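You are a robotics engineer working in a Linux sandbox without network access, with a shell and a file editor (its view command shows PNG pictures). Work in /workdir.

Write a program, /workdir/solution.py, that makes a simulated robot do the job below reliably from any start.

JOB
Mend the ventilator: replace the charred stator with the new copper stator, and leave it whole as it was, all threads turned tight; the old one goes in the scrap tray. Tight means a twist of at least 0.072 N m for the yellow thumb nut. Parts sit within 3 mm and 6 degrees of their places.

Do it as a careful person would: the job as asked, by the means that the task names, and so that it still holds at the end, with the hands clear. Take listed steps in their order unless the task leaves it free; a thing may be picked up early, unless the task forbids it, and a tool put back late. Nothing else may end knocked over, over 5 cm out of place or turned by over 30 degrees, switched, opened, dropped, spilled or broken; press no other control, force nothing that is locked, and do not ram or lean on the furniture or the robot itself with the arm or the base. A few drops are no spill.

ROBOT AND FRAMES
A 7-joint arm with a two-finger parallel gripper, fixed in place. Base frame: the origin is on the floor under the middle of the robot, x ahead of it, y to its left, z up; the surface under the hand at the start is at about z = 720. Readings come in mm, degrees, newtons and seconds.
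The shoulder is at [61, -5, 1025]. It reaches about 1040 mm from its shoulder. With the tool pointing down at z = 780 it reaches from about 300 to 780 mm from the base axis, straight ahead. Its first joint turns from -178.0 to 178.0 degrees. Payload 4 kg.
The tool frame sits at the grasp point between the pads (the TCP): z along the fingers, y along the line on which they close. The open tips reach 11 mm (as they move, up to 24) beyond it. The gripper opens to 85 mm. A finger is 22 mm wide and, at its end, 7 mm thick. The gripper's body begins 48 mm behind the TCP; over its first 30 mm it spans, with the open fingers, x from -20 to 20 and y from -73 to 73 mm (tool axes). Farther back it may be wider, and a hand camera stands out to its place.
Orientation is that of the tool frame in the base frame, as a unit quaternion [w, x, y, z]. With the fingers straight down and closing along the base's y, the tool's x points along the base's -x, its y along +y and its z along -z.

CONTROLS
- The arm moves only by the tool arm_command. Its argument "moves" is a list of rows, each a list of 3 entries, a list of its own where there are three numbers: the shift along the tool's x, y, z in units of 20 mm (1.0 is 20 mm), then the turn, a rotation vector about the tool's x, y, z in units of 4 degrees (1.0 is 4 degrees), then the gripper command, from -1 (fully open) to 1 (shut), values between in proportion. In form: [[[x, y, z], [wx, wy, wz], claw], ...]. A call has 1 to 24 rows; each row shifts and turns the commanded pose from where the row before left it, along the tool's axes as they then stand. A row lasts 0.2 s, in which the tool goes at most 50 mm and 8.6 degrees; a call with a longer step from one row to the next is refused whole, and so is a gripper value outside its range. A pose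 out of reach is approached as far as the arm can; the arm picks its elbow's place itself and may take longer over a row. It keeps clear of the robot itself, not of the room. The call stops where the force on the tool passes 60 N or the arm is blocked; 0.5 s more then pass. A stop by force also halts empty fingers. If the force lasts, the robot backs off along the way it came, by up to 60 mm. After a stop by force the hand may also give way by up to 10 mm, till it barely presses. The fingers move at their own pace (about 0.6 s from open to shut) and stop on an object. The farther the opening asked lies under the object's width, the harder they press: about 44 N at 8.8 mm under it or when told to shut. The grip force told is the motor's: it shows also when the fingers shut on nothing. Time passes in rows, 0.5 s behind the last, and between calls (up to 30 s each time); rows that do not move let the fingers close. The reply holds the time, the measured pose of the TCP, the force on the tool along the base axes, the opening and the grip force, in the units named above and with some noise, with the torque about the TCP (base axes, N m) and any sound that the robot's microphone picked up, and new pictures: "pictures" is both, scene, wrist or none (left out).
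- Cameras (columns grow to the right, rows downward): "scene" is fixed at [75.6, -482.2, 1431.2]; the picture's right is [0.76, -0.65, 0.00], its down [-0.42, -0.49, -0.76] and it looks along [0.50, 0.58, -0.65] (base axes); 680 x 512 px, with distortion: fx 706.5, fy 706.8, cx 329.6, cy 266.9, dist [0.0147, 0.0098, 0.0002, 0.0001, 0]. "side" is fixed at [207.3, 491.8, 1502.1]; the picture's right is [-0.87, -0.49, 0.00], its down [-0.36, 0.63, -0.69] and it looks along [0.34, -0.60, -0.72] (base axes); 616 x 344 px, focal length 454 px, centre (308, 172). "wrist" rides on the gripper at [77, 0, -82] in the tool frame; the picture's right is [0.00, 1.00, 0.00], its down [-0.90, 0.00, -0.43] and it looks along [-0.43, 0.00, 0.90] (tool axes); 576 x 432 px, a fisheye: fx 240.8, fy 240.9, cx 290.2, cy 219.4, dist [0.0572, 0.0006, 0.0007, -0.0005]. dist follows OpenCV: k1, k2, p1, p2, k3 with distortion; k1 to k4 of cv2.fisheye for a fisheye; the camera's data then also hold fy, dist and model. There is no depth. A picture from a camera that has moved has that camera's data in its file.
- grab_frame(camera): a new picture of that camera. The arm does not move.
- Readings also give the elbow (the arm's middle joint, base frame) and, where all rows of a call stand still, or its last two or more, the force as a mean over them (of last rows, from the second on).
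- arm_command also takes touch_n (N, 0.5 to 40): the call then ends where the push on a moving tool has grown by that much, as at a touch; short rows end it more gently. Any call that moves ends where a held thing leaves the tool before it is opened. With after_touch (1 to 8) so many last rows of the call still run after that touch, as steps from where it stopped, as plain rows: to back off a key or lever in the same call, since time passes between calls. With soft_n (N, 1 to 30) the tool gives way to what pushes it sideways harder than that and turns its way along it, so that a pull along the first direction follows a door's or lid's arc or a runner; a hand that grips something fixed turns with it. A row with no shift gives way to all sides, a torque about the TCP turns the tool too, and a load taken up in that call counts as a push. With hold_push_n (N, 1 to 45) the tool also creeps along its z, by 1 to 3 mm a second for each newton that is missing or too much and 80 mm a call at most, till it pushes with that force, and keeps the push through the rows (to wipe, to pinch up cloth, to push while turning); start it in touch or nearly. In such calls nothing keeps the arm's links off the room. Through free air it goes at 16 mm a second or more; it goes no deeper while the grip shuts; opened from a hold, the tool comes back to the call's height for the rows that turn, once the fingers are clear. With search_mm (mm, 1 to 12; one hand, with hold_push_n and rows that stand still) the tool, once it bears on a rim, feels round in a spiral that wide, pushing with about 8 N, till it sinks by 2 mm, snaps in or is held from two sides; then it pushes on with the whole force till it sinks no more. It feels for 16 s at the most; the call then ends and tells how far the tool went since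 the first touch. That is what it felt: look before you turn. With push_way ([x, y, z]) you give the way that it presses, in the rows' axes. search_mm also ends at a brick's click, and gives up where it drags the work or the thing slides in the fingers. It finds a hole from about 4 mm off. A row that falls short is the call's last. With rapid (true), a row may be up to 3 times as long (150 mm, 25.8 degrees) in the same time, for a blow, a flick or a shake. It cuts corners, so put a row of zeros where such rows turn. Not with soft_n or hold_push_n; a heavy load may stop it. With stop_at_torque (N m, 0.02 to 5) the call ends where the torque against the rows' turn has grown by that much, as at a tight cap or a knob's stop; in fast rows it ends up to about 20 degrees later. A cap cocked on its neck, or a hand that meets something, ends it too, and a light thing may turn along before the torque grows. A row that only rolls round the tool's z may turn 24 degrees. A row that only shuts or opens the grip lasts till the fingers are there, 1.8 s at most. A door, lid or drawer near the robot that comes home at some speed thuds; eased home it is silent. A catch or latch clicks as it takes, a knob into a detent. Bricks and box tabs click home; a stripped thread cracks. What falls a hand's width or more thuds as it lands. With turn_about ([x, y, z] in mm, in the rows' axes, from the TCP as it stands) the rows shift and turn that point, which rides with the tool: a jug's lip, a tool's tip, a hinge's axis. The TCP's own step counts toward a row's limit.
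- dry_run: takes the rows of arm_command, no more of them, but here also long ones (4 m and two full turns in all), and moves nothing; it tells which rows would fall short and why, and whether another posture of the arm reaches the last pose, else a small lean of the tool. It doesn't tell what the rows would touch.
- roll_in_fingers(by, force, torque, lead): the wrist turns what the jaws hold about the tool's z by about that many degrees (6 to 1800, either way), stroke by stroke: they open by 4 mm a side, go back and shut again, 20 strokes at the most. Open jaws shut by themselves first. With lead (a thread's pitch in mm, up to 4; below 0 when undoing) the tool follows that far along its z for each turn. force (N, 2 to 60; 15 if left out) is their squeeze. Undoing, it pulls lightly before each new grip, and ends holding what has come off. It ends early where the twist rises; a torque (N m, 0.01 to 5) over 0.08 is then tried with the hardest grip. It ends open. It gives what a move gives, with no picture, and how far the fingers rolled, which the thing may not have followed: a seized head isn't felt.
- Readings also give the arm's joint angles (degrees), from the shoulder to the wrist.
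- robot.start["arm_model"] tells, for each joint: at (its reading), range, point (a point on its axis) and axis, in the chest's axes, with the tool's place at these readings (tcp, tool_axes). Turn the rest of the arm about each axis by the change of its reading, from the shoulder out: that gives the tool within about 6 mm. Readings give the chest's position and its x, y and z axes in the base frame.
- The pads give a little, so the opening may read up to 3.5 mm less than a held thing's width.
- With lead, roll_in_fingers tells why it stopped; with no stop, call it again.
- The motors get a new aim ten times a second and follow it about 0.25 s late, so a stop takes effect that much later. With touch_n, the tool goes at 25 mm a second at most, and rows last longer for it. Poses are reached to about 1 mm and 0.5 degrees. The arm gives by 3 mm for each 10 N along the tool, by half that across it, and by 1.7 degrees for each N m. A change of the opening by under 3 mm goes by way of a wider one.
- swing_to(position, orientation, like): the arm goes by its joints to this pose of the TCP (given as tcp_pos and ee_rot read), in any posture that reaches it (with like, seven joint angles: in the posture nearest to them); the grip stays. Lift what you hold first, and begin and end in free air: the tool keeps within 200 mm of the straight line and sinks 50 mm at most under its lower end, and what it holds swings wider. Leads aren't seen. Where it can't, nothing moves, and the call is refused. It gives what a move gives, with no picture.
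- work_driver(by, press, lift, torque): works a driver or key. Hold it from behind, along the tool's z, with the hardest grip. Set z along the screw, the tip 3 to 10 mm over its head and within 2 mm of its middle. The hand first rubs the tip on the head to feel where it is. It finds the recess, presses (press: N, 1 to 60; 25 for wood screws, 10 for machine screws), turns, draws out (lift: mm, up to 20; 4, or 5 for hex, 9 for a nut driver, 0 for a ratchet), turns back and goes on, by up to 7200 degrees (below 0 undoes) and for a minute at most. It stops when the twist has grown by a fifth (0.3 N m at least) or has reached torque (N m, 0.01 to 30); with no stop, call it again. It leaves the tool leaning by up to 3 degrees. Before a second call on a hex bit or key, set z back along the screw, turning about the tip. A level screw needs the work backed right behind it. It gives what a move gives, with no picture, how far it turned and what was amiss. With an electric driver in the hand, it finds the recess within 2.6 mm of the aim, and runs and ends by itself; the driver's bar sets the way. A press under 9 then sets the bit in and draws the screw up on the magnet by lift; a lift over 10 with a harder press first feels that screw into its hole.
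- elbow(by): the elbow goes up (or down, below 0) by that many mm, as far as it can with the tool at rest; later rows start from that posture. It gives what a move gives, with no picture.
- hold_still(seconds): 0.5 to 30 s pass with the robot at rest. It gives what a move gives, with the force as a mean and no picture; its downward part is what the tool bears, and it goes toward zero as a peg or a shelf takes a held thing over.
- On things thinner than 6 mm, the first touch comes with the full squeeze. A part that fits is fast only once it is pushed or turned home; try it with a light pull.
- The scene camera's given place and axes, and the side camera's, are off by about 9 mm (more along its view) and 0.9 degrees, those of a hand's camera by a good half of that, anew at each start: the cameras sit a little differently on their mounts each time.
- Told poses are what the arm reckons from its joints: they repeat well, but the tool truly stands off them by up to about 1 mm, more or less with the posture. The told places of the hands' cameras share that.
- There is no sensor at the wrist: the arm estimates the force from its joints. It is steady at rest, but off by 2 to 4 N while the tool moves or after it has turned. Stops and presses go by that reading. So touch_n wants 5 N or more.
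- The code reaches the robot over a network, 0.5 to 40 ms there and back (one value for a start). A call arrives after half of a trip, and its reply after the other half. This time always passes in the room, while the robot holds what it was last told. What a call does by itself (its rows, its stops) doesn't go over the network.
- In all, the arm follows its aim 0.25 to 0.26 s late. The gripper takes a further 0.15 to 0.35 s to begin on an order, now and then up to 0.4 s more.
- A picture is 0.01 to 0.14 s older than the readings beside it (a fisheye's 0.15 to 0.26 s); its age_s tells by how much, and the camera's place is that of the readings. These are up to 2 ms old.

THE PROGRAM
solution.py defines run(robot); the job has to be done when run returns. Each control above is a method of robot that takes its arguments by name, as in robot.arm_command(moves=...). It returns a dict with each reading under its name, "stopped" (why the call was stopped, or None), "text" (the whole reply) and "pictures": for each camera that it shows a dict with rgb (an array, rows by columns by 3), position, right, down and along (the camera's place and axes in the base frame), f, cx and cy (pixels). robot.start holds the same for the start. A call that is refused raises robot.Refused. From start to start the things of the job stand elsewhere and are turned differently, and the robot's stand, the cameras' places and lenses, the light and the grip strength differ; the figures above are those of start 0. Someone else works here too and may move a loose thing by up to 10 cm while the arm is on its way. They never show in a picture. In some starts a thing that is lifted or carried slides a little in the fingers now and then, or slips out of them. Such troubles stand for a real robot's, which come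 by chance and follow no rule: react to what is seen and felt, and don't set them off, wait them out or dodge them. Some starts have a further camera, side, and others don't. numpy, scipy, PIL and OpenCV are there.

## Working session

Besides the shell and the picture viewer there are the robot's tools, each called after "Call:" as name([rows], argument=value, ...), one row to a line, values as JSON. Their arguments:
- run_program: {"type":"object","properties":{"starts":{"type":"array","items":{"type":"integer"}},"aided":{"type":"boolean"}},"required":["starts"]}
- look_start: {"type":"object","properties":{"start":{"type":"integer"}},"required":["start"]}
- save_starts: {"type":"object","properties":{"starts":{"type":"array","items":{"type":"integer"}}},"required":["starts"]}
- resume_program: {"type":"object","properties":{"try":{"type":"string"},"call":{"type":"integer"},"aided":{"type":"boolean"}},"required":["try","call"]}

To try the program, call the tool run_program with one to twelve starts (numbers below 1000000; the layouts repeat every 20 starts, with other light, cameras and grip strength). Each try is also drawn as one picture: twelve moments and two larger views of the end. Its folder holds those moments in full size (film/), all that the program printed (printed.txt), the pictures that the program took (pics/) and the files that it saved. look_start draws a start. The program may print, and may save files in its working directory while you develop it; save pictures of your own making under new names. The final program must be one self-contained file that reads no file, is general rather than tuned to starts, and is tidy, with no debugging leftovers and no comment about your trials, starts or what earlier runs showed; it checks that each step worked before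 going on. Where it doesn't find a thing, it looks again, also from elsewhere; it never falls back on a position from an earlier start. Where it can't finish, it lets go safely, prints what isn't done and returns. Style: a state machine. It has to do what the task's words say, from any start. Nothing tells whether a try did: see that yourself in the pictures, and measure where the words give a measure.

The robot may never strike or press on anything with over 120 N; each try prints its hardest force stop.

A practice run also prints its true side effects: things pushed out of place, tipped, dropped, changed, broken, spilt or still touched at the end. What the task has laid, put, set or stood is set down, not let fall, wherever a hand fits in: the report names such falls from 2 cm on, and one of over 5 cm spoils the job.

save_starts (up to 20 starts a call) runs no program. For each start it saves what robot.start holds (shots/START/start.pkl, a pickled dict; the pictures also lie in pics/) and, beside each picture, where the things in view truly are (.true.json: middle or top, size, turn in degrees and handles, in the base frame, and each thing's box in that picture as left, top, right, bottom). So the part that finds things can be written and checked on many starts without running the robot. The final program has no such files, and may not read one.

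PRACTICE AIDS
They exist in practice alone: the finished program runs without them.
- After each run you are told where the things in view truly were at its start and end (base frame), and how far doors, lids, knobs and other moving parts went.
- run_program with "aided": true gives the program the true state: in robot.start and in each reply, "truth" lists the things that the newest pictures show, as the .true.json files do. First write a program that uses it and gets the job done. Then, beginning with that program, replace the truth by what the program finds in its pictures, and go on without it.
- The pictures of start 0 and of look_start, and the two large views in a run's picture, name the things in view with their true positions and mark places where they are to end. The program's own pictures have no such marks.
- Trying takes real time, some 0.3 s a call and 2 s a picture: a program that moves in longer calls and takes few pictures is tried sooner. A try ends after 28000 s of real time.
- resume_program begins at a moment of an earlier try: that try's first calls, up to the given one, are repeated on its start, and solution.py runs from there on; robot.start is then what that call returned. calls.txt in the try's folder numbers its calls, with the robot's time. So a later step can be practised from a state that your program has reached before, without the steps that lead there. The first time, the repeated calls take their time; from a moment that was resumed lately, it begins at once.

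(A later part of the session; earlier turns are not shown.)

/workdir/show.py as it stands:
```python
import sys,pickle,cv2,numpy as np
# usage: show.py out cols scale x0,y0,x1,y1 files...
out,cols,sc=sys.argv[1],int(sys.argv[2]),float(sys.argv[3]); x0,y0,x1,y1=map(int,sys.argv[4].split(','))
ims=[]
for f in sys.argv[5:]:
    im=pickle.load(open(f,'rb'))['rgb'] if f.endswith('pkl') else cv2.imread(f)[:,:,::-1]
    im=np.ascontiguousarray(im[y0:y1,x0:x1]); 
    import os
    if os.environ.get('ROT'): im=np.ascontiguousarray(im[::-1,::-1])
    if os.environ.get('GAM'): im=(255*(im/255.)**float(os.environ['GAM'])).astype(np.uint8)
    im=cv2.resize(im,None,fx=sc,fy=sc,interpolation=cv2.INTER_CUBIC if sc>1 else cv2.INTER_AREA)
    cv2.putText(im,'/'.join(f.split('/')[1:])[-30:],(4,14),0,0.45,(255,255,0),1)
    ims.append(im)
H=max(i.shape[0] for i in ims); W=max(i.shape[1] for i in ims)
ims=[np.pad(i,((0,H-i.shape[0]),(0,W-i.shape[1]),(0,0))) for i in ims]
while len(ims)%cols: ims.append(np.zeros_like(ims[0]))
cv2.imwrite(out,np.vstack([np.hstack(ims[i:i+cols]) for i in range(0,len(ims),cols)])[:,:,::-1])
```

Call:
run_program(starts=[0], aided=true)

```text
start 0: the program ran to its end; ended at 40 s after 49 calls; force stops 0; side effects: none; picture: runs/003_start0/film.png
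truly, at the start (base frame, mm): copper stator middle [581.0, 241.0, 739.0], turned -89.0 degrees; small rotor middle [500.0, 15.0, 799.0], turned -90.0 degrees; bearing bridge middle [500.0, 15.0, 801.0], turned -90.0 degrees; brown oil collar middle [500.0, 15.0, 818.0], turned -90.0 degrees; blue impeller middle [500.0, 4.0, 835.0], turned -90.0 degrees; yellow thumb nut middle [477.0, 38.0, 799.0], turned -90.0 degrees; white nose cap middle [500.0, 15.0, 857.0], turned -90.0 degrees; charred stator middle [500.0, 15.0, 777.0], turned -90.0 degrees; scrap top [640.0, -215.0, 724.0], turned -90.0 degrees; scrap tray middle [640.0, -215.0, 734.0], turned -90.0 degrees
truly, at the end (base frame, mm): copper stator middle [581.0, 241.0, 739.0], turned -89.0 degrees; small rotor middle [500.0, 15.0, 799.0], turned -90.0 degrees; bearing bridge middle [500.0, 15.0, 801.0], turned -90.0 degrees; brown oil collar middle [500.0, 15.0, 818.0], turned -90.0 degrees; blue impeller middle [500.0, 4.0, 835.0], turned -90.0 degrees; yellow thumb nut middle [523.0, -8.0, 799.0], turned -90.0 degrees; yellow thumb nut middle [477.0, 38.0, 799.0], turned -90.0 degrees; white nose cap middle [500.0, 15.0, 857.0], turned -90.0 degrees; charred stator middle [500.0, 15.0, 777.0], turned -90.0 degrees; scrap top [640.0, -215.0, 724.0], turned -90.0 degrees; rotor rest middle [620.0, 145.0, 731.0], turned -90.0 degrees; ventilator leaflet middle [814.0, 15.0, 853.0], turned -90.0 degrees; scrap tray middle [640.0, -215.0, 734.0], turned -90.0 degrees
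-0.5, 0] 3 [499.7, 16.8, 950.3] [-0.001, 0.708, -0.706, -0.001] [5.7, -2.2, -1.3] 18.4
[0, -0.5, 0] 3 [499.7, 16.8, 950.3] [-0.001, 0.708, -0.706, -0.001] [5.8, -2.3, -1.3] 19.7
[0, -0.5, 0] 3 [500.1, 15.3, 950.2] [-0.001, 0.708, -0.706, -0.001] [6.0, -1.7, -0.6] 21.1
[0, -0.5, 0] 3 [500.1, 15.3, 950.2] [-0.001, 0.708, -0.706, -0.001] [6.0, -1.6, -0.7] 22.4
[0, 0, -0.5] 0 [500.1, 15.3, 950.2] [-0.001, 0.708, -0.706, -0.001] [6.1, -1.6, -0.6] 23.1
[0, 0, -0.5] 0 [499.9, 15.3, 949.3] [-0.001, 0.708, -0.706, -0.001] [5.9, -1.7, -0.4] 23.9
[0, 0, -0.5] 0 [499.9, 15.3, 949.3] [-0.001, 0.708, -0.706, -0.001] [5.9, -1.9, -0.5] 24.6
[0, 0, -0.5] 0 [500.2, 15.5, 948.2] [-0.001, 0.708, -0.706, -0.001] [5.6, -1.5, -0.3] 25.4
[3, 0, 0] 0 [503.3, 15.2, 948.5] [-0.001, 0.708, -0.706, -0.001] [4.9, -1.4, -0.7] 26.1
[3, 0, 0] 0 [505.7, 15.0, 948.4] [-0.001, 0.708, -0.706, -0.001] [4.7, -1.8, -0.7] 26.8
[3, 0, 0] 0 [508.6, 15.3, 948.1] [-0.001, 0.708, -0.706, -0.001] [4.7, -1.8, -0.7] 27.6
[-3, 0, 0] 0 [506.0, 15.1, 948.5] [-0.001, 0.708, -0.706, -0.001] [5.3, -1.8, 0.0] 28.3
[-3, 0, 0] 0 [503.0, 15.0, 948.2] [-0.001, 0.708, -0.706, -0.001] [5.9, -1.5, -0.3] 29.1
[-3, 0, 0] 0 [500.1, 14.9, 948.2] [-0.001, 0.708, -0.706, -0.001] [6.5, -1.3, -0.8] 29.8
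[0, 3, 0] 0 [499.7, 17.9, 948.4] [-0.001, 0.708, -0.706, -0.001] [6.0, -1.6, -0.7] 30.5
[0, 3, 0] 0 [499.5, 21.2, 948.3] [-0.001, 0.708, -0.706, -0.001] [5.4, -1.8, -0.6] 31.3
[0, 3, 0] 0 [499.6, 24.2, 948.5] [-0.001, 0.708, -0.706, -0.001] [5.5, -2.2, -0.4] 32.0
[0, -3, 0] 0 [499.9, 21.1, 948.8] [-0.002, 0.708, -0.706, -0.002] [5.2, -1.3, -0.2] 32.8
[0, -3, 0] 0 [500.2, 18.0, 948.6] [-0.002, 0.708, -0.706, -0.002] [5.7, -0.6, -0.2] 33.5
[0, -3, 0] 0 [500.3, 14.8, 948.7] [-0.002, 0.708, -0.706, -0.002] [6.0, -0.7, -0.8] 34.2
[0, 0, 0] 0 [500.3, 15.0, 948.4] [-0.001, 0.708, -0.706, -0.001] [5.9, -1.0, -0.7] 35.0
[0, 0, 0] 0 [500.2, 15.1, 948.4] [-0.002, 0.708, -0.706, 0.003] [6.0, -1.6, -0.4] 35.7
[0, 0, 0] 0 [500.2, 15.1, 948.4] [-0.002, 0.708, -0.706, 0.003] [6.0, -1.7, -0.5] 36.5
[0, 0, 0] 0 [500.0, 15.1, 948.7] [-0.006, 0.708, -0.706, 0.006] [5.9, -1.5, 0.3] 37.2
[0, 0, 0] 0 [500.1, 15.2, 948.7] [-0.004, 0.708, -0.706, 0.006] [6.6, -1.7, 0.0] 37.9
[0, 0, 0] 0 [500.0, 15.1, 948.7] [-0.004, 0.708, -0.707, 0.005] [6.5, -1.7, 0.0] 38.7
[0, 0, 0] 0 [500.2, 15.0, 948.6] [-0.004, 0.708, -0.707, 0.001] [6.7, -1.8, -0.2] 39.4
[0, 0, 0] 0 [500.2, 15.1, 948.6] [0.001, 0.708, -0.706, 0.001] [7.1, -2.1, -0.1] 40.1
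every row is in reach
```

```bash
cd /workdir; head -22 runs/003_start0/printed.txt | cut -c1-170
```

```text
go         t=3.0 p=[499.5, 15.0, 950.1] yaw=90.3 F=[5.2, -1.5, -1.3] T=[0.58, 0.42, 0.09] w=85.0 gf=0.1 j7=-84.0 stop=None
      | joints allow a turn about the tool's z of: [140.0, -330.0]
[0, 0, 0] 0 [499.6, 14.8, 950.6] [-0.001, 0.708, -0.706, -0.001] [5.6, -1.4, -0.8] 3.7
[0, 0, 0] 0 [499.7, 14.8, 950.8] [-0.001, 0.708, -0.706, -0.001] [5.6, -1.6, -0.9] 4.5
[0, 0, 0] 0 [499.7, 14.8, 950.7] [-0.001, 0.708, -0.706, -0.001] [5.5, -1.8, -1.0] 5.2
[0.3, 0, 0] 0 [500.2, 15.5, 950.5] [-0.001, 0.708, -0.706, -0.001] [5.8, -1.7, -1.3] 5.9
[0.3, 0, 0] 0 [500.1, 15.4, 950.4] [-0.001, 0.708, -0.706, -0.001] [5.8, -1.7, -1.5] 6.7
[0.3, 0, 0] 0 [501.0, 14.7, 950.6] [-0.001, 0.708, -0.706, -0.001] [5.7, -1.6, -1.4] 7.4
[0.3, 0, 0] 0 [501.0, 14.8, 950.4] [-0.001, 0.708, -0.706, -0.001] [5.8, -1.4, -1.3] 8.2
[0.3, 0, 0] 0 [501.0, 14.8, 950.5] [-0.001, 0.708, -0.706, -0.001] [5.9, -1.4, -1.4] 8.9
[0.3, 0, 0] 0 [501.6, 15.7, 950.6] [-0.001, 0.708, -0.706, -0.001] [5.5, -1.6, -0.8] 9.6
[-0.3, 0, 0] 0 [501.5, 15.6, 950.4] [-0.001, 0.708, -0.706, -0.001] [5.5, -1.5, -0.9] 10.4
[-0.3, 0, 0] 0 [500.8, 14.9, 950.3] [-0.001, 0.708, -0.706, -0.001] [5.3, -1.5, -1.1] 11.1
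[-0.3, 0, 0] 0 [500.9, 15.0, 950.4] [-0.001, 0.708, -0.706, -0.001] [5.2, -1.4, -0.9] 11.8
[-0.3, 0, 0] 0 [500.9, 15.0, 950.4] [-0.001, 0.708, -0.706, -0.001] [5.3, -1.5, -0.7] 12.6
[-0.3, 0, 0] 0 [500.1, 15.5, 950.5] [-0.001, 0.708, -0.706, -0.001] [5.7, -1.7, -1.0] 13.3
[-0.3, 0, 0] 0 [500.2, 15.4, 950.6] [-0.001, 0.708, -0.706, -0.001] [5.6, -1.8, -1.0] 14.1
[0, 0.5, 0] 0 [500.2, 15.4, 950.5] [-0.001, 0.708, -0.706, -0.001] [5.6, -2.1, -0.9] 14.8
[0, 0.5, 0] 0 [500.2, 15.4, 950.5] [-0.001, 0.708, -0.706, -0.001] [5.6, -2.2, -1.1] 15.6
[0, 0.5, 0] 0 [499.8, 16.7, 950.6] [-0.001, 0.708, -0.706, -0.001] [5.9, -2.1, -1.1] 16.3
[0, 0.5, 0] 0 [499.7, 16.8, 950.2] [-0.001, 0.708, -0.706, -0.001] [5.8, -2.4, -1.2] 17.0
[0, -0.5, 0] 3 [499.7, 16.8, 950.3] [-0.001, 0.708, -0.706, -0.001] [5.7, -2.2, -1.3] 18.4
```

```bash
cd /workdir; cat > lib0.py <<'EOF'
import numpy as np, cv2, pickle
from scipy.spatial.transform import Rotation as Rot

def quat_R(q):
    return Rot.from_quat([q[1],q[2],q[3],q[0]]).as_matrix()
DOWN=np.array([[-1.,0,0],[0,1,0],[0,0,-1]])
def Rz(d): return Rot.from_euler('z',d,degrees=True).as_matrix()
def Ry(d): return Rot.from_euler('y',d,degrees=True).as_matrix()
def Rx(d): return Rot.from_euler('x',d,degrees=True).as_matrix()
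def ori(yaw=0,pitch=0): return Rz(yaw)@Ry(-pitch)@DOWN
def claw(w): return float(np.clip(1-2*w/85.,-1,1))
def tip(w): return 11+np.sqrt(57.5**2-(w/2-5.5)**2)-44
class Arm:
    def __init__(s,robot):
        s.r=robot; s.last=robot.start
        if 'tcp_pos' not in s.last: s.last=robot.hold_still(seconds=0.5)
        s.g=claw(s.last['grip_width'])
        if s.last['grasp_force']>3: s.g=1.0
        s.sync()
    def sync(s): s.cp,s.cR=s.p,s.R
    @property
    def p(s): return np.array(s.last['tcp_pos'],float)
    @property
    def R(s): return quat_R(s.last['ee_rot'])
    def note(s,tag,r):
        s.last=r
        R=s.R
        print(f"{tag:6s} t={r['time_s']:.0f} p={r['tcp_pos']} yaw={np.degrees(np.arctan2(-R[1,0],-R[0,0])):.1f} F={r['force']} T={r['wrist_torque']} w={r['grip_width']} gf={r['grasp_force']} j7={r['joint angles'][6]}"+(f" STOP={r['stopped']}" if r['stopped'] else ''))
        known=('time_s','tcp_pos','ee_rot','force:','wrist_torque','grip_width','grasp_force','joint angles','elbow','chest','joints allow','mean force','stopped')
        for l in r['text'].split('\n'):
            if not l.startswith(known): print('      |',l[:400])
        return r
    def rows(s,p,R,step=40,rstep=8):
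        p0,R0=s.cp,s.cR
        w=Rot.from_matrix(R0.T@R).as_rotvec()
        n=int(max(1,np.ceil(np.linalg.norm(p-p0)/step),np.ceil(np.degrees(np.linalg.norm(w))/rstep)))
        out=[];Rk=R0
        for k in range(n):
            out.append([(Rk.T@(p-p0)/n/20).tolist(),(np.degrees(w)/n/4).tolist(),s.g])
            Rk=Rk@Rot.from_rotvec(w/n).as_matrix()
        return out
    def go(s,p,R=None,step=40,w=None,tag='go',still=0,rstep=8,**kw):
        if w is not None: s.g=claw(w)
        R=s.cR if R is None else R
        p=np.array(p,float)
        rows=s.rows(p,R,step,rstep)+[[[0,0,0],[0,0,0],s.g]]*still
        s.cp,s.cR=p,R
        while rows:
            r=s.r.arm_command(moves=rows[:24],**kw); rows=rows[24:]
            s.note(tag,r)
            if r['stopped'] or 'out of reach' in r['text']: s.sync(); break
        return r
    def z(s,z,**kw): return s.go([s.cp[0],s.cp[1],z],**kw)
    def grip(s,w,**kw):
        s.g=claw(w)
        return s.note('grip',s.r.arm_command(moves=[[[0,0,0],[0,0,0],s.g]]*2,**kw))
    def pic(s,name,cam='wrist'):
        r=s.r.grab_frame(camera=cam)
        d=dict(r['pictures'][cam]); d['tcp']=s.last['tcp_pos']; d['q']=s.last['ee_rot']; d['truth']=r.get('truth'); d['w']=s.last['grip_width']
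        pickle.dump(d,open(f'{name}.pkl','wb'))
        return r
    def tr(s,*names):
        r=s.r.arm_command(moves=[[[0,0,0],[0,0,0],s.g]],pictures='both')
        for t in r['truth']:
            if any(n in t['name'] for n in names): print('   TRUE',t['name'],t.get('centre'),t['yaw'],t.get('tilt'),t.get('foot_top_z'))
def truth(r,name):
    return [t for t in r['truth'] if t['name']==name]
EOF
cat > e3.py <<'EOF'
def run(robot):
    a=Arm(robot)
    C=np.array([500.,15,0])
    a.go(C+[0,-200,1000],ori(90),w=85)
    for k,(yaw,pitch) in enumerate([(90,55)]):
        R=ori(yaw,pitch); al=R@np.array([-0.43,0,0.903]); cam=C+[0,0,825]-205*al
        a.go(cam-R@np.array([77,0,-82]),R,still=2); a.pic(f'side{k}')
    a.go(C+[0,-200,1000],ori(90))
    a.go(C+[0,0,920],ori(90),w=40)
    a.z(873,still=2); a.pic('cap0')
    a.grip(0); a.pic('cap1')
    for z in (874,875,876,877,878,880,882,885,890):
        a.z(z,still=2)
    a.tr('cap','impeller','rotor'); a.pic('cap2')
    a.z(920); a.pic('cap3'); a.pic('cap3s','scene')
    a.go(C+[-120,-120,920])
    a.z(760); a.z(740,touch_n=6,step=3)
    a.grip(40); a.tr('cap'); a.pic('cap4')
    a.z(900)
    a.go(C+[0,0,900],w=60,still=2); a.pic('imp0')
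    a.go(C+[0,-200,1000],ori(90),w=85)
    for k,(yaw,pitch) in enumerate([(90,55)]):
        R=ori(yaw,pitch); al=R@np.array([-0.43,0,0.903]); cam=C+[0,0,825]-205*al
        a.go(cam-R@np.array([77,0,-82]),R,still=2); a.pic(f'side1')
    a.go(C+[0,-200,1000],ori(90))
    a.go(C+[0,77,900],ori(90),still=2); a.pic('imp1')
EOF
cat lib0.py e3.py > solution.py
```

```text
(no output)
```

Call:
run_program(starts=[0], aided=true)

```text
start 0: the program ran to its end; ended at 43 s after 38 calls; force stops 0; side effects: none; picture: runs/004_start0/film.png
truly, at the start (base frame, mm): copper stator middle [581.0, 241.0, 739.0], turned -89.0 degrees; small rotor middle [500.0, 15.0, 799.0], turned -90.0 degrees; bearing bridge middle [500.0, 15.0, 801.0], turned -90.0 degrees; brown oil collar middle [500.0, 15.0, 818.0], turned -90.0 degrees; blue impeller middle [500.0, 4.0, 835.0], turned -90.0 degrees; yellow thumb nut middle [477.0, 38.0, 799.0], turned -90.0 degrees; white nose cap middle [500.0, 15.0, 857.0], turned -90.0 degrees; charred stator middle [500.0, 15.0, 777.0], turned -90.0 degrees; scrap top [640.0, -215.0, 724.0], turned -90.0 degrees; scrap tray middle [640.0, -215.0, 734.0], turned -90.0 degrees
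truly, at the end (base frame, mm): copper stator middle [581.0, 241.0, 739.0], turned -89.0 degrees; small rotor middle [500.0, 15.0, 799.0], turned -90.0 degrees; bearing bridge middle [500.0, 15.0, 801.0], turned -90.0 degrees; brown oil collar middle [500.0, 15.0, 818.0], turned -90.0 degrees; blue impeller middle [500.0, 4.0, 835.0], turned -90.0 degrees; yellow thumb nut middle [523.0, -8.0, 799.0], turned -90.0 degrees; yellow thumb nut middle [477.0, 38.0, 799.0], turned -90.0 degrees; white nose cap middle [380.0, -105.0, 730.0], turned -90.0 degrees; charred stator middle [500.0, 15.0, 777.0], turned -90.0 degrees; scrap top [640.0, -215.0, 724.0], turned -90.0 degrees; rotor rest middle [620.0, 145.0, 731.0], turned -90.0 degrees; ventilator leaflet middle [814.0, 15.0, 853.0], turned -90.0 degrees; scrap tray middle [640.0, -215.0, 734.0], turned -90.0 degrees
1 j7=-81.4
go     t=15 p=[499.6, 14.9, 875.7] yaw=89.8 F=[6.3, -2.2, -3.4] T=[0.43, 0.92, 0.07] w=22.8 gf=43.9 j7=-81.5
go     t=16 p=[499.8, 14.8, 876.3] yaw=89.8 F=[6.2, -2.0, -3.4] T=[0.42, 0.86, -0.05] w=22.8 gf=43.5 j7=-81.5
go     t=18 p=[499.9, 14.8, 877.3] yaw=89.8 F=[6.0, -1.9, -3.7] T=[0.39, 0.91, -0.17] w=22.8 gf=44.0 j7=-81.5
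go     t=19 p=[499.6, 14.7, 879.9] yaw=89.8 F=[6.0, -2.1, -3.8] T=[0.52, 0.86, -0.25] w=22.8 gf=43.4 j7=-81.6
go     t=20 p=[500.2, 14.8, 882.2] yaw=89.8 F=[5.5, -2.3, -2.3] T=[0.54, 0.82, -0.36] w=22.8 gf=44.0 j7=-81.7
      | heard: pop
go     t=21 p=[499.7, 14.9, 885.4] yaw=89.8 F=[5.8, -1.4, -1.8] T=[0.31, 0.78, -0.17] w=22.8 gf=44.3 j7=-81.8
go     t=22 p=[499.5, 14.7, 890.1] yaw=89.8 F=[5.9, -1.0, -0.8] T=[0.31, 0.81, -0.09] w=22.8 gf=43.5 j7=-81.9
   TRUE small rotor [500.0, 15.0, 799.0] -90.0 0 [747.0, 852.0]
   TRUE blue impeller [500.0, 4.0, 835.0] -90.0 0 [824.0, 846.0]
   TRUE white nose cap [500.0, 15.0, 874.0] -90.0 0 [863.0, 884.0]
   TRUE rotor rest [620.0, 145.0, 731.0] -90.0 0 [720.0, 742.0]
go     t=24 p=[499.4, 15.4, 920.4] yaw=89.9 F=[5.6, -1.2, -1.8] T=[0.18, 0.63, -0.05] w=22.8 gf=43.7 j7=-82.9
go     t=25 p=[379.8, -105.2, 920.3] yaw=89.8 F=[6.5, -1.2, -1.1] T=[0.52, 1.0, -0.28] w=22.8 gf=43.5 j7=-63.7
go     t=27 p=[379.7, -104.8, 759.9] yaw=89.8 F=[6.1, -1.7, -0.2] T=[0.52, 0.81, -0.12] w=22.8 gf=44.2 j7=-50.6
go     t=29 p=[379.1, -105.2, 747.1] yaw=89.8 F=[-0.3, 0.5, 1.7] T=[0.03, -0.06, 0.23] w=22.8 gf=43.9 j7=-49.7 STOP=stopped in row 7: the force on the tool changed by as much as was asked; the commanded pose now lies on the row's line, as far along as the tool got
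grip   t=30 p=[379.8, -105.2, 747.0] yaw=89.8 F=[-0.6, 0.4, 0.4] T=[-0.12, -0.09, 0.27] w=39.5 gf=0.0 j7=-49.7
   TRUE white nose cap [380.0, -105.0, 730.0] -90.0 0 [720.0, 741.0]
go     t=32 p=[379.1, -104.7, 899.6] yaw=89.7 F=[-0.3, 0.1, -0.6] T=[0.15, -0.16, -0.04] w=39.5 gf=0.0 j7=-61.6
go     t=34 p=[500.0, 16.3, 900.3] yaw=90.3 F=[0.7, -0.6, -0.2] T=[-0.04, -0.07, 0.19] w=59.5 gf=0.0 j7=-80.7
go     t=36 p=[499.6, -184.1, 1000.8] yaw=90.2 F=[0.0, 0.2, 0.0] T=[-0.03, 0.0, 0.05] w=85.0 gf=0.1 j7=-57.1
go     t=38 p=[499.8, -74.6, 875.1] yaw=90.6 F=[-0.8, 2.0, 2.2] T=[-0.6, -0.05, -0.09] w=85.0 gf=0.0 j7=-29.7
go     t=40 p=[500.1, -183.9, 1000.9] yaw=90.2 F=[0.3, -0.4, -0.3] T=[-0.02, 0.0, 0.25] w=85.0 gf=0.1 j7=-57.3
go     t=43 p=[499.5, 92.9, 900.2] yaw=90.2 F=[0.3, -0.4, -0.4] T=[-0.06, -0.06, -0.02] w=85.0 gf=0.2 j7=-91.6
```

```bash
cd /workdir; R=runs/004_start0; python3 show.py v/a.png 3 2.0 160,100,420,360 $R/side0.pkl $R/side1.pkl $R/imp0.pkl $R/imp1.pkl $R/cap0.pkl $R/cap3.pkl
```

```text
(no output)
```

View /workdir/v/a.png

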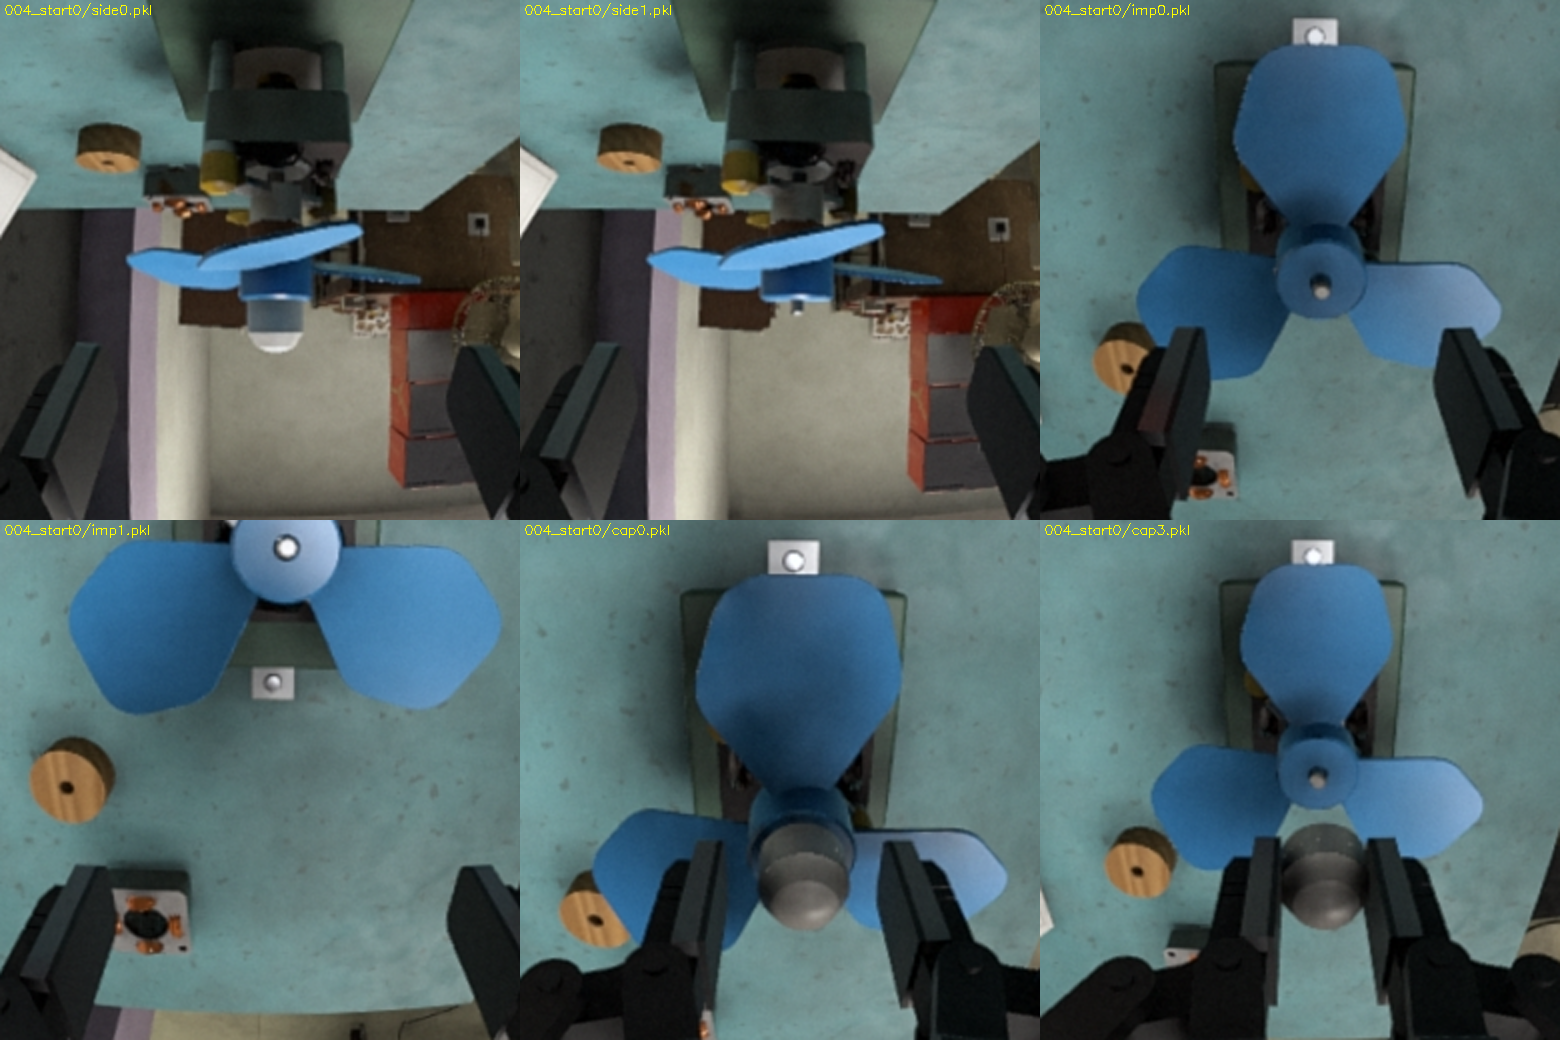

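```bash
cd /workdir; cat > e4.py <<'EOF'
def run(robot):
    a=Arm(robot)
    C=np.array([500.,15,0])
    a.go(C+[0,0,900],ori(90),w=36)
    a.z(872,still=2)
    a.z(850,touch_n=5,step=2)
    z=a.p[2]; print('tip z',z-tip(36))
    a.z(862,still=2)
    a.grip(0); a.pic('imp2')
    for z in (864,866,870,875,880,890,900):
        a.z(z,still=2)
    a.tr('impeller','rotor'); a.pic('imp3')
    a.z(930); 
    a.go(C+[-120,120,930])
    a.z(775); a.z(745,touch_n=6,step=3)
    a.grip(45); a.tr('impeller'); a.pic('imp4')
    a.z(920)
    a.go(C+[0,0,880],ori(45),w=60,still=2); a.pic('col0')
    a.go(C+[0,-200,1000],ori(90),w=85)
    for k,(yaw,pitch) in enumerate([(90,55),(45,55)]):
        R=ori(yaw,pitch); al=R@np.array([-0.43,0,0.903]); cam=C+[0,0,810]-185*al
        a.go(cam-R@np.array([77,0,-82]),R,still=2); a.pic(f'side{k}')
    a.go(C+[0,-100,1000],ori(90))
    a.go(C+[0,0,900],ori(135),w=40)
    a.z(839.5,still=2); a.pic('col1')
    a.grip(0); a.pic('col2')
    for z in (842,846,860,880,890):
        a.z(z,still=2)
    a.tr('collar','rotor'); a.pic('col3')
    a.go(C+[-120,-70,890])
    a.z(755); a.z(740,touch_n=6,step=3)
    a.grip(40); a.tr('collar'); a.pic('col4')
    a.z(900)
    a.go(C+[-23,23,870],ori(135),w=30,still=2); a.pic('nut0')
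EOF
cat lib0.py e4.py > solution.py; tail -3 runs/004_start0/calls.txt | cut -c1-200
```

```text
36 40.4 s arm_command
37 43.0 s arm_command
38 43.0 s grab_frame
```

Call:
resume_program(try="004_start0", call=38, aided=true)

```text
start 0: the program ran to its end; ended at 100 s after 52 calls; force stops 0; side effects: none; picture: runs/005_start0/film.png
truly, at the start (base frame, mm): copper stator middle [581.0, 241.0, 739.0], turned -89.0 degrees; small rotor middle [500.0, 15.0, 799.0], turned -90.0 degrees; bearing bridge middle [500.0, 15.0, 801.0], turned -90.0 degrees; brown oil collar middle [500.0, 15.0, 818.0], turned -90.0 degrees; blue impeller middle [500.0, 4.0, 835.0], turned -90.0 degrees; yellow thumb nut middle [477.0, 38.0, 799.0], turned -90.0 degrees; white nose cap middle [500.0, 15.0, 857.0], turned -90.0 degrees; charred stator middle [500.0, 15.0, 777.0], turned -90.0 degrees; scrap top [640.0, -215.0, 724.0], turned -90.0 degrees; scrap tray middle [640.0, -215.0, 734.0], turned -90.0 degrees
truly, at the end (base frame, mm): copper stator middle [581.0, 241.0, 739.0], turned -89.0 degrees; small rotor middle [500.0, 15.0, 799.0], turned -90.0 degrees; bearing bridge middle [500.0, 15.0, 801.0], turned -90.0 degrees; brown oil collar middle [381.0, -55.0, 724.0], turned -90.0 degrees; blue impeller middle [380.0, 125.0, 731.0], turned -90.0 degrees; yellow thumb nut middle [523.0, -8.0, 799.0], turned -90.0 degrees; yellow thumb nut middle [477.0, 38.0, 799.0], turned -90.0 degrees; white nose cap middle [380.0, -105.0, 730.0], turned -90.0 degrees; charred stator middle [500.0, 15.0, 777.0], turned -90.0 degrees; scrap top [640.0, -215.0, 724.0], turned -90.0 degrees; rotor rest middle [620.0, 145.0, 731.0], turned -90.0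 degrees; scrap tray middle [640.0, -215.0, 734.0], turned -90.0 degrees; ventilator leaflet middle [814.0, 15.0, 853.0], turned -90.0 degrees
879.5] yaw=45.2 F=[-4.2, 1.5, -0.3] T=[-0.44, -0.73, -0.1] w=60.9 gf=0.1 j7=-118.7
go     t=72 p=[501.0, -185.5, 1000.7] yaw=90.2 F=[-0.9, 0.6, -0.2] T=[-0.02, -0.1, -0.26] w=85.0 gf=0.1 j7=-57.5
go     t=75 p=[500.9, -56.5, 856.6] yaw=89.7 F=[-1.1, 3.3, 1.2] T=[-0.42, -0.28, -0.24] w=85.0 gf=0.0 j7=-29.6
go     t=77 p=[450.4, -35.0, 857.1] yaw=44.9 F=[-3.8, 2.6, -0.1] T=[0.01, -0.56, -0.69] w=85.0 gf=0.0 j7=-7.2
go     t=79 p=[501.5, -85.1, 999.8] yaw=90.2 F=[-0.5, 0.5, -0.4] T=[-0.1, -0.12, -0.25] w=85.0 gf=0.2 j7=-72.5
go     t=81 p=[500.5, 15.3, 899.5] yaw=135.2 F=[1.8, -1.2, -0.4] T=[0.36, 0.12, -0.14] w=40.9 gf=0.1 j7=-44.4
go     t=82 p=[500.4, 15.2, 839.4] yaw=135.0 F=[1.1, 0.5, -0.5] T=[-0.08, 0.1, -0.15] w=40.9 gf=0.0 j7=-43.8
grip   t=84 p=[500.4, 15.2, 839.5] yaw=135.0 F=[1.2, 0.3, -0.3] T=[-0.12, 0.11, -0.1] w=24.1 gf=43.4 j7=-43.8
go     t=85 p=[500.3, 14.9, 841.4] yaw=135.0 F=[1.0, -0.5, -1.4] T=[0.07, 0.02, -0.02] w=24.1 gf=43.6 j7=-43.8
go     t=86 p=[500.1, 15.0, 846.0] yaw=135.0 F=[1.6, -0.6, -1.0] T=[0.01, 0.15, -0.11] w=24.1 gf=43.8 j7=-43.9
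go     t=87 p=[500.3, 15.2, 860.1] yaw=135.0 F=[1.0, -0.1, -2.1] T=[-0.09, 0.12, -0.34] w=24.1 gf=44.4 j7=-44.0
go     t=88 p=[500.2, 14.9, 879.6] yaw=135.0 F=[1.2, -0.5, -1.9] T=[0.16, 0.1, -0.21] w=24.1 gf=44.0 j7=-44.1
go     t=90 p=[500.4, 15.0, 890.2] yaw=135.0 F=[1.3, 0.0, -0.9] T=[0.15, 0.16, -0.25] w=24.1 gf=43.7 j7=-44.2
   TRUE small rotor [500.0, 15.0, 799.0] -90.0 0 [747.0, 852.0]
   TRUE brown oil collar [500.0, 15.0, 869.0] -90.0 2 [865.0, 874.0]
   TRUE rotor rest [620.0, 145.0, 731.0] -90.0 0 [720.0, 742.0]
go     t=92 p=[380.2, -55.6, 890.3] yaw=135.0 F=[0.6, -0.7, -0.5] T=[0.32, 0.01, -0.17] w=24.1 gf=43.5 j7=-32.0
go     t=93 p=[380.7, -55.2, 754.9] yaw=135.0 F=[1.3, -0.4, -1.1] T=[0.14, 0.12, -0.1] w=24.1 gf=43.5 j7=-28.4
go     t=95 p=[381.1, -55.6, 745.3] yaw=135.0 F=[-0.3, 0.9, 1.5] T=[-0.27, 0.08, 0.05] w=24.1 gf=43.6 j7=-28.2 STOP=stopped in row 5: the force on the tool changed by as much as was asked; the commanded pose now lies on the row's line, as far along as the tool got
grip   t=96 p=[381.1, -55.6, 745.3] yaw=135.0 F=[-0.2, 0.6, 1.0] T=[-0.24, 0.12, 0.04] w=39.5 gf=0.0 j7=-28.2
   TRUE brown oil collar [381.0, -55.0, 724.0] -90.0 0 [720.0, 728.0]
go     t=98 p=[380.3, -54.9, 899.7] yaw=134.9 F=[0.3, -0.3, -0.2] T=[-0.02, 0.28, -0.18] w=39.5 gf=0.1 j7=-32.0
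go     t=100 p=[475.9, 39.2, 869.0] yaw=135.3 F=[0.1, 0.7, -0.5] T=[-0.12, -0.04, -0.22] w=29.7 gf=0.1 j7=-47.2
```

```bash
cd /workdir; R=runs/005_start0; head -24 $R/printed.txt | cut -c1-150;  GAM=0.7 python3 show.py v/a.png 3 2.4 180,110,400,330 $R/side0.pkl $R/side1.pkl $R/col0.pkl $R/col2.pkl $R/col3.pkl $R/nut0.pkl
```

```text
go     t=44 p=[499.5, 14.8, 900.1] yaw=90.2 F=[0.5, 1.6, -0.5] T=[-0.36, 0.35, 0.09] w=36.4 gf=0.1 j7=-80.8
go     t=45 p=[499.3, 14.5, 872.2] yaw=90.1 F=[0.1, -0.3, -0.5] T=[0.0, -0.13, 0.13] w=36.4 gf=0.0 j7=-79.9
go     t=48 p=[500.0, 14.8, 857.1] yaw=90.1 F=[0.0, 0.1, 1.4] T=[-0.15, 0.21, 0.08] w=36.4 gf=0.2 j7=-79.3 STOP=stopped in row 10: the force on the to
tip z 833.9751391983909
go     t=49 p=[500.1, 14.9, 861.3] yaw=90.1 F=[0.6, -0.1, -0.6] T=[-0.06, 0.11, -0.07] w=36.4 gf=0.0 j7=-79.4
grip   t=50 p=[500.0, 15.0, 862.6] yaw=90.1 F=[0.2, -0.2, -0.3] T=[0.07, 0.1, -0.06] w=30.1 gf=44.2 j7=-79.5
go     t=51 p=[499.9, 14.9, 863.9] yaw=90.1 F=[0.2, -0.1, -0.5] T=[-0.07, 0.16, -0.16] w=30.1 gf=44.1 j7=-79.5
go     t=52 p=[499.8, 14.9, 866.0] yaw=90.1 F=[-0.5, -0.2, -0.6] T=[-0.11, 0.03, -0.14] w=30.1 gf=43.9 j7=-79.6
go     t=54 p=[499.8, 15.0, 870.0] yaw=90.1 F=[-0.4, -0.5, -0.9] T=[0.13, -0.09, -0.12] w=30.1 gf=43.6 j7=-79.8
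go     t=55 p=[500.0, 15.0, 875.1] yaw=90.1 F=[-0.3, -0.4, -1.9] T=[-0.02, -0.09, -0.14] w=30.1 gf=43.4 j7=-80.0
go     t=56 p=[499.9, 14.7, 880.1] yaw=90.1 F=[-0.7, -0.3, -1.9] T=[0.2, 0.07, -0.2] w=30.1 gf=43.8 j7=-80.1
go     t=57 p=[499.7, 15.2, 889.7] yaw=90.1 F=[0.0, -0.6, -0.8] T=[0.09, 0.03, 0.06] w=30.1 gf=43.6 j7=-80.6
go     t=58 p=[500.4, 14.6, 899.9] yaw=90.1 F=[0.3, 0.9, -0.3] T=[-0.25, 0.16, -0.04] w=30.1 gf=43.9 j7=-80.9
   TRUE small rotor [500.0, 15.0, 799.0] -90.0 0 [747.0, 852.0]
   TRUE blue impeller [501.0, 4.0, 872.0] -90.0 0 [861.0, 883.0]
   TRUE rotor rest [620.0, 145.0, 731.0] -90.0 0 [720.0, 742.0]
go     t=60 p=[499.3, 14.8, 930.2] yaw=90.2 F=[-0.2, 0.4, -0.3] T=[-0.08, 0.1, 0.06] w=30.1 gf=44.0 j7=-82.0
go     t=61 p=[379.5, 134.8, 930.1] yaw=90.2 F=[-0.2, -0.4, -0.2] T=[0.03, -0.11, -0.07] w=30.1 gf=43.9 j7=-106.9
go     t=63 p=[378.7, 134.9, 775.4] yaw=90.2 F=[0.5, -0.3, 0.6] T=[-0.04, 0.2, 0.21] w=30.1 gf=44.3 j7=-97.2
go     t=65 p=[379.4, 135.2, 758.5] yaw=90.1 F=[-0.1, 0.5, -0.1] T=[0.05, -0.25, -0.24] w=30.1 gf=44.0 j7=-96.2 STOP=stopped in row 8: the force on th
grip   t=66 p=[379.4, 135.2, 758.5] yaw=90.1 F=[-0.1, 0.4, -0.5] T=[0.07, -0.29, -0.23] w=44.8 gf=0.1 j7=-96.2
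   TRUE blue impeller [380.0, 125.0, 731.0] -90.0 0 [720.0, 742.0]
go     t=68 p=[379.9, 134.6, 920.2] yaw=90.2 F=[-0.7, -0.9, -1.5] T=[0.35, -0.12, -0.4] w=44.8 gf=0.1 j7=-105.5
go     t=71 p=[500.3, 14.8, 879.5] yaw=45.2 F=[-4.2, 1.5, -0.3] T=[-0.44, -0.73, -0.1] w=60.9 gf=0.1 j7=-118.7
```

View /workdir/v/a.png

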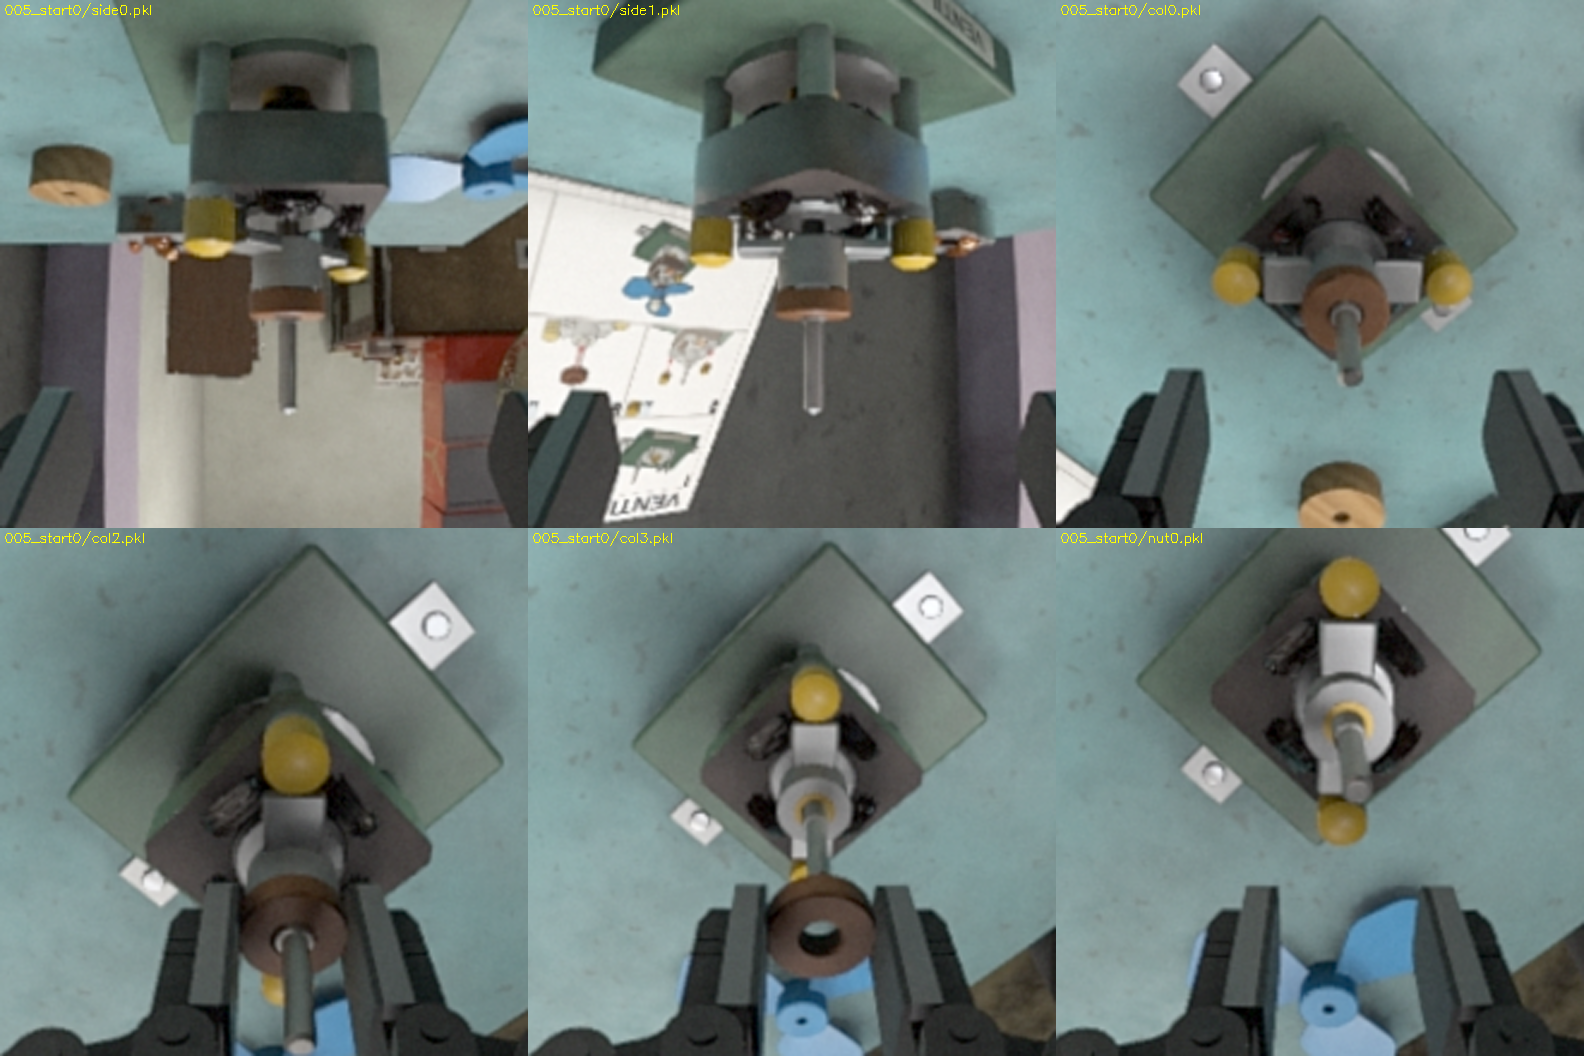

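```bash
cd /workdir
cat > vis0.py <<'EOF'
import numpy as np, cv2, pickle
from scipy.spatial.transform import Rotation as Rot
from scipy.optimize import least_squares
class View:
    def __init__(s,d,mount=np.zeros(6)):
        s.d=d; s.rgb=d['rgb']; s.p0=np.array(d['position'],float)
        A=np.array([d['right'],d['down'],d['along']],float).T
        u,_,vt=np.linalg.svd(A); s.R0=u@vt
        s.f=np.array([d['f'],d.get('fy',d['f'])]); s.c=np.array([d['cx'],d['cy']]); s.k=np.array(d['dist'],float)
        s.set(mount)
    def set(s,m):
        s.p=s.p0+s.R0@m[:3]; s.R=s.R0@Rot.from_rotvec(np.radians(m[3:6])).as_matrix()
    def px(s,P):
        q=(np.asarray(P,float)-s.p)@s.R
        r=np.hypot(q[...,0],q[...,1]); t=np.arctan2(r,q[...,2]); t2=t*t
        td=t*(1+t2*(s.k[0]+t2*(s.k[1]+t2*(s.k[2]+t2*s.k[3]))))
        return q[...,:2]*(td/np.maximum(r,1e-9))[...,None]*s.f+s.c
    def ray(s,uv):
        q=(np.asarray(uv,float)-s.c)/s.f; td=np.maximum(np.hypot(q[...,0],q[...,1]),1e-9); t=td.copy()
        for _ in range(8):
            t2=t*t; t=td/(1+t2*(s.k[0]+t2*(s.k[1]+t2*(s.k[2]+t2*s.k[3]))))
        return np.concatenate([q*(np.sin(t)/td)[...,None],np.cos(t)[...,None]],-1)@s.R.T
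    def hit(s,uv,z):
        d=s.ray(uv); return s.p+d*((z-s.p[2])/d[...,2])[...,None]
    def ortho(s,c,half,z,res,img=None):
        n=int(round(2*half/res))+1; g=np.linspace(-half,half,n)
        P=np.stack([*np.meshgrid(c[0]+g,c[1]+g,indexing='ij'),np.full((n,n),z)],-1)
        uv=s.px(P).astype(np.float32)
        return cv2.remap(s.rgb if img is None else img,uv[...,0],uv[...,1],cv2.INTER_CUBIC),uv
def load(f,m=np.zeros(6)): return View(pickle.load(open(f,'rb')),m)
def table_mask(rgb):
    f=cv2.GaussianBlur(rgb,(0,0),2).astype(np.float32)+1
    r,g,b=f[...,0],f[...,1],f[...,2]
    m=(g>r*1.08)&(b>r*1.08)&(b<g*1.2)&(g<b*1.15)&(g>45)
    return cv2.erode(m.astype(np.uint8),np.ones((5,5),np.uint8))
def calibrate(views,c,z=720.,half=220,verbose=False):
    m=np.zeros(6)
    for res,search,ps in ((1.0,24,24),(0.7,4,20),(0.7,3,20)):
        O=[]
        for v in views:
            v.set(m)
            g=np.log(v.rgb[...,1:].astype(np.float32).mean(2)+10)
            o,uv=v.ortho(c,half,z,res,g); k,_=v.ortho(c,half,z,res,table_mask(v.rgb).astype(np.float32))
            k=(k>0.99)&(np.linalg.norm(uv-v.c,axis=-1)<215)
            kf=k.astype(np.float32)
            hp=(cv2.GaussianBlur(o,(0,0),1.0/res)-cv2.GaussianBlur(o*kf,(0,0),5/res)/(cv2.GaussianBlur(kf,(0,0),5/res)+1e-6))*kf
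            O.append((hp,k))
        P=int(ps/res); S=int(search/res)+1; n=O[0][0].shape[0]; M=[]
        for i in range(len(views)):
            for j in range(i+1,len(views)):
                A=[];B=[]
                for y in range(P+S,n-P-S,P):
                    for x in range(P+S,n-P-S,P):
                        sl=np.s_[y-P:y+P+1,x-P:x+P+1]
                        if O[i][1][sl].mean()<0.8 or O[j][1][sl].mean()<0.8: continue
                        r=cv2.matchTemplate(O[j][0][y-P-S:y+P+S+1,x-P-S:x+P+S+1],O[i][0][sl],cv2.TM_CCOEFF_NORMED)
                        _,mx,_,(a,b)=cv2.minMaxLoc(r)
                        if mx<0.5 or not(0<a<2*S and 0<b<2*S): continue
                        db=0.5*(r[b-1,a]-r[b+1,a])/(r[b-1,a]-2*mx+r[b+1,a]); da=0.5*(r[b,a-1]-r[b,a+1])/(r[b,a-1]-2*mx+r[b,a+1])
                        rr=2*half/(n-1)
                        A.append([c[0]-half+y*rr,c[1]-half+x*rr,z]); B.append([c[0]-half+(y+b+db-S)*rr,c[1]-half+(x+a+da-S)*rr,z])
                if A: M.append((i,j,views[i].px(A),views[j].px(B)))
        def res_(m):
            for v in views: v.set(m)
            return np.concatenate([(views[i].hit(a,z)-views[j].hit(b,z))[:,:2].ravel() for i,j,a,b in M])
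        sol=least_squares(res_,m,loss='soft_l1',f_scale=0.4); m=sol.x
        e=res_(m)
        if verbose: print(len(e)//2,np.round(m,2),np.round(np.median(np.abs(e)),2))
    if verbose>1:
        for i,j,a,b in M: print(i,j,len(a),np.round(np.median((views[i].hit(a,z)-views[j].hit(b,z))[:,:2],0),2))
    return m
EOF
python3 -c "
from vis0 import *
import time
fs=['004_start0/cap3','004_start0/imp1','005_start0/col0','005_start0/col3','002_start0/v1','005_start0/nut0']
vs=[load('runs/'+f+'.pkl') for f in fs]
t=time.time(); m=calibrate(vs,(500,15),verbose=2); print(time.time()-t)
np.save('m0.npy',m)
"
```

```text
826 [-5.94 -3.27  3.14  0.44  0.04 -0.34] 0.25
1593 [-5.81 -3.11  3.33  0.49  0.01 -0.31] 0.28
1577 [-5.81 -3.1   3.31  0.49  0.01 -0.32] 0.28
0 1 87 [-0.4 -0.6]
0 2 136 [-0.5  -0.26]
0 3 146 [-0.53 -0.5 ]
0 4 111 [-0.37 -0.42]
0 5 87 [-0.2  -0.36]
1 2 65 [-0.01  0.13]
1 3 107 [-0.15 -0.08]
1 4 98 [0.02 0.06]
1 5 79 [0.06 0.04]
2 3 127 [ 0.03 -0.14]
2 4 102 [0.1  0.02]
2 5 90 [0.25 0.07]
3 4 115 [0.11 0.23]
3 5 144 [0.26 0.16]
4 5 83 [0.1  0.03]
4.778370141983032
```

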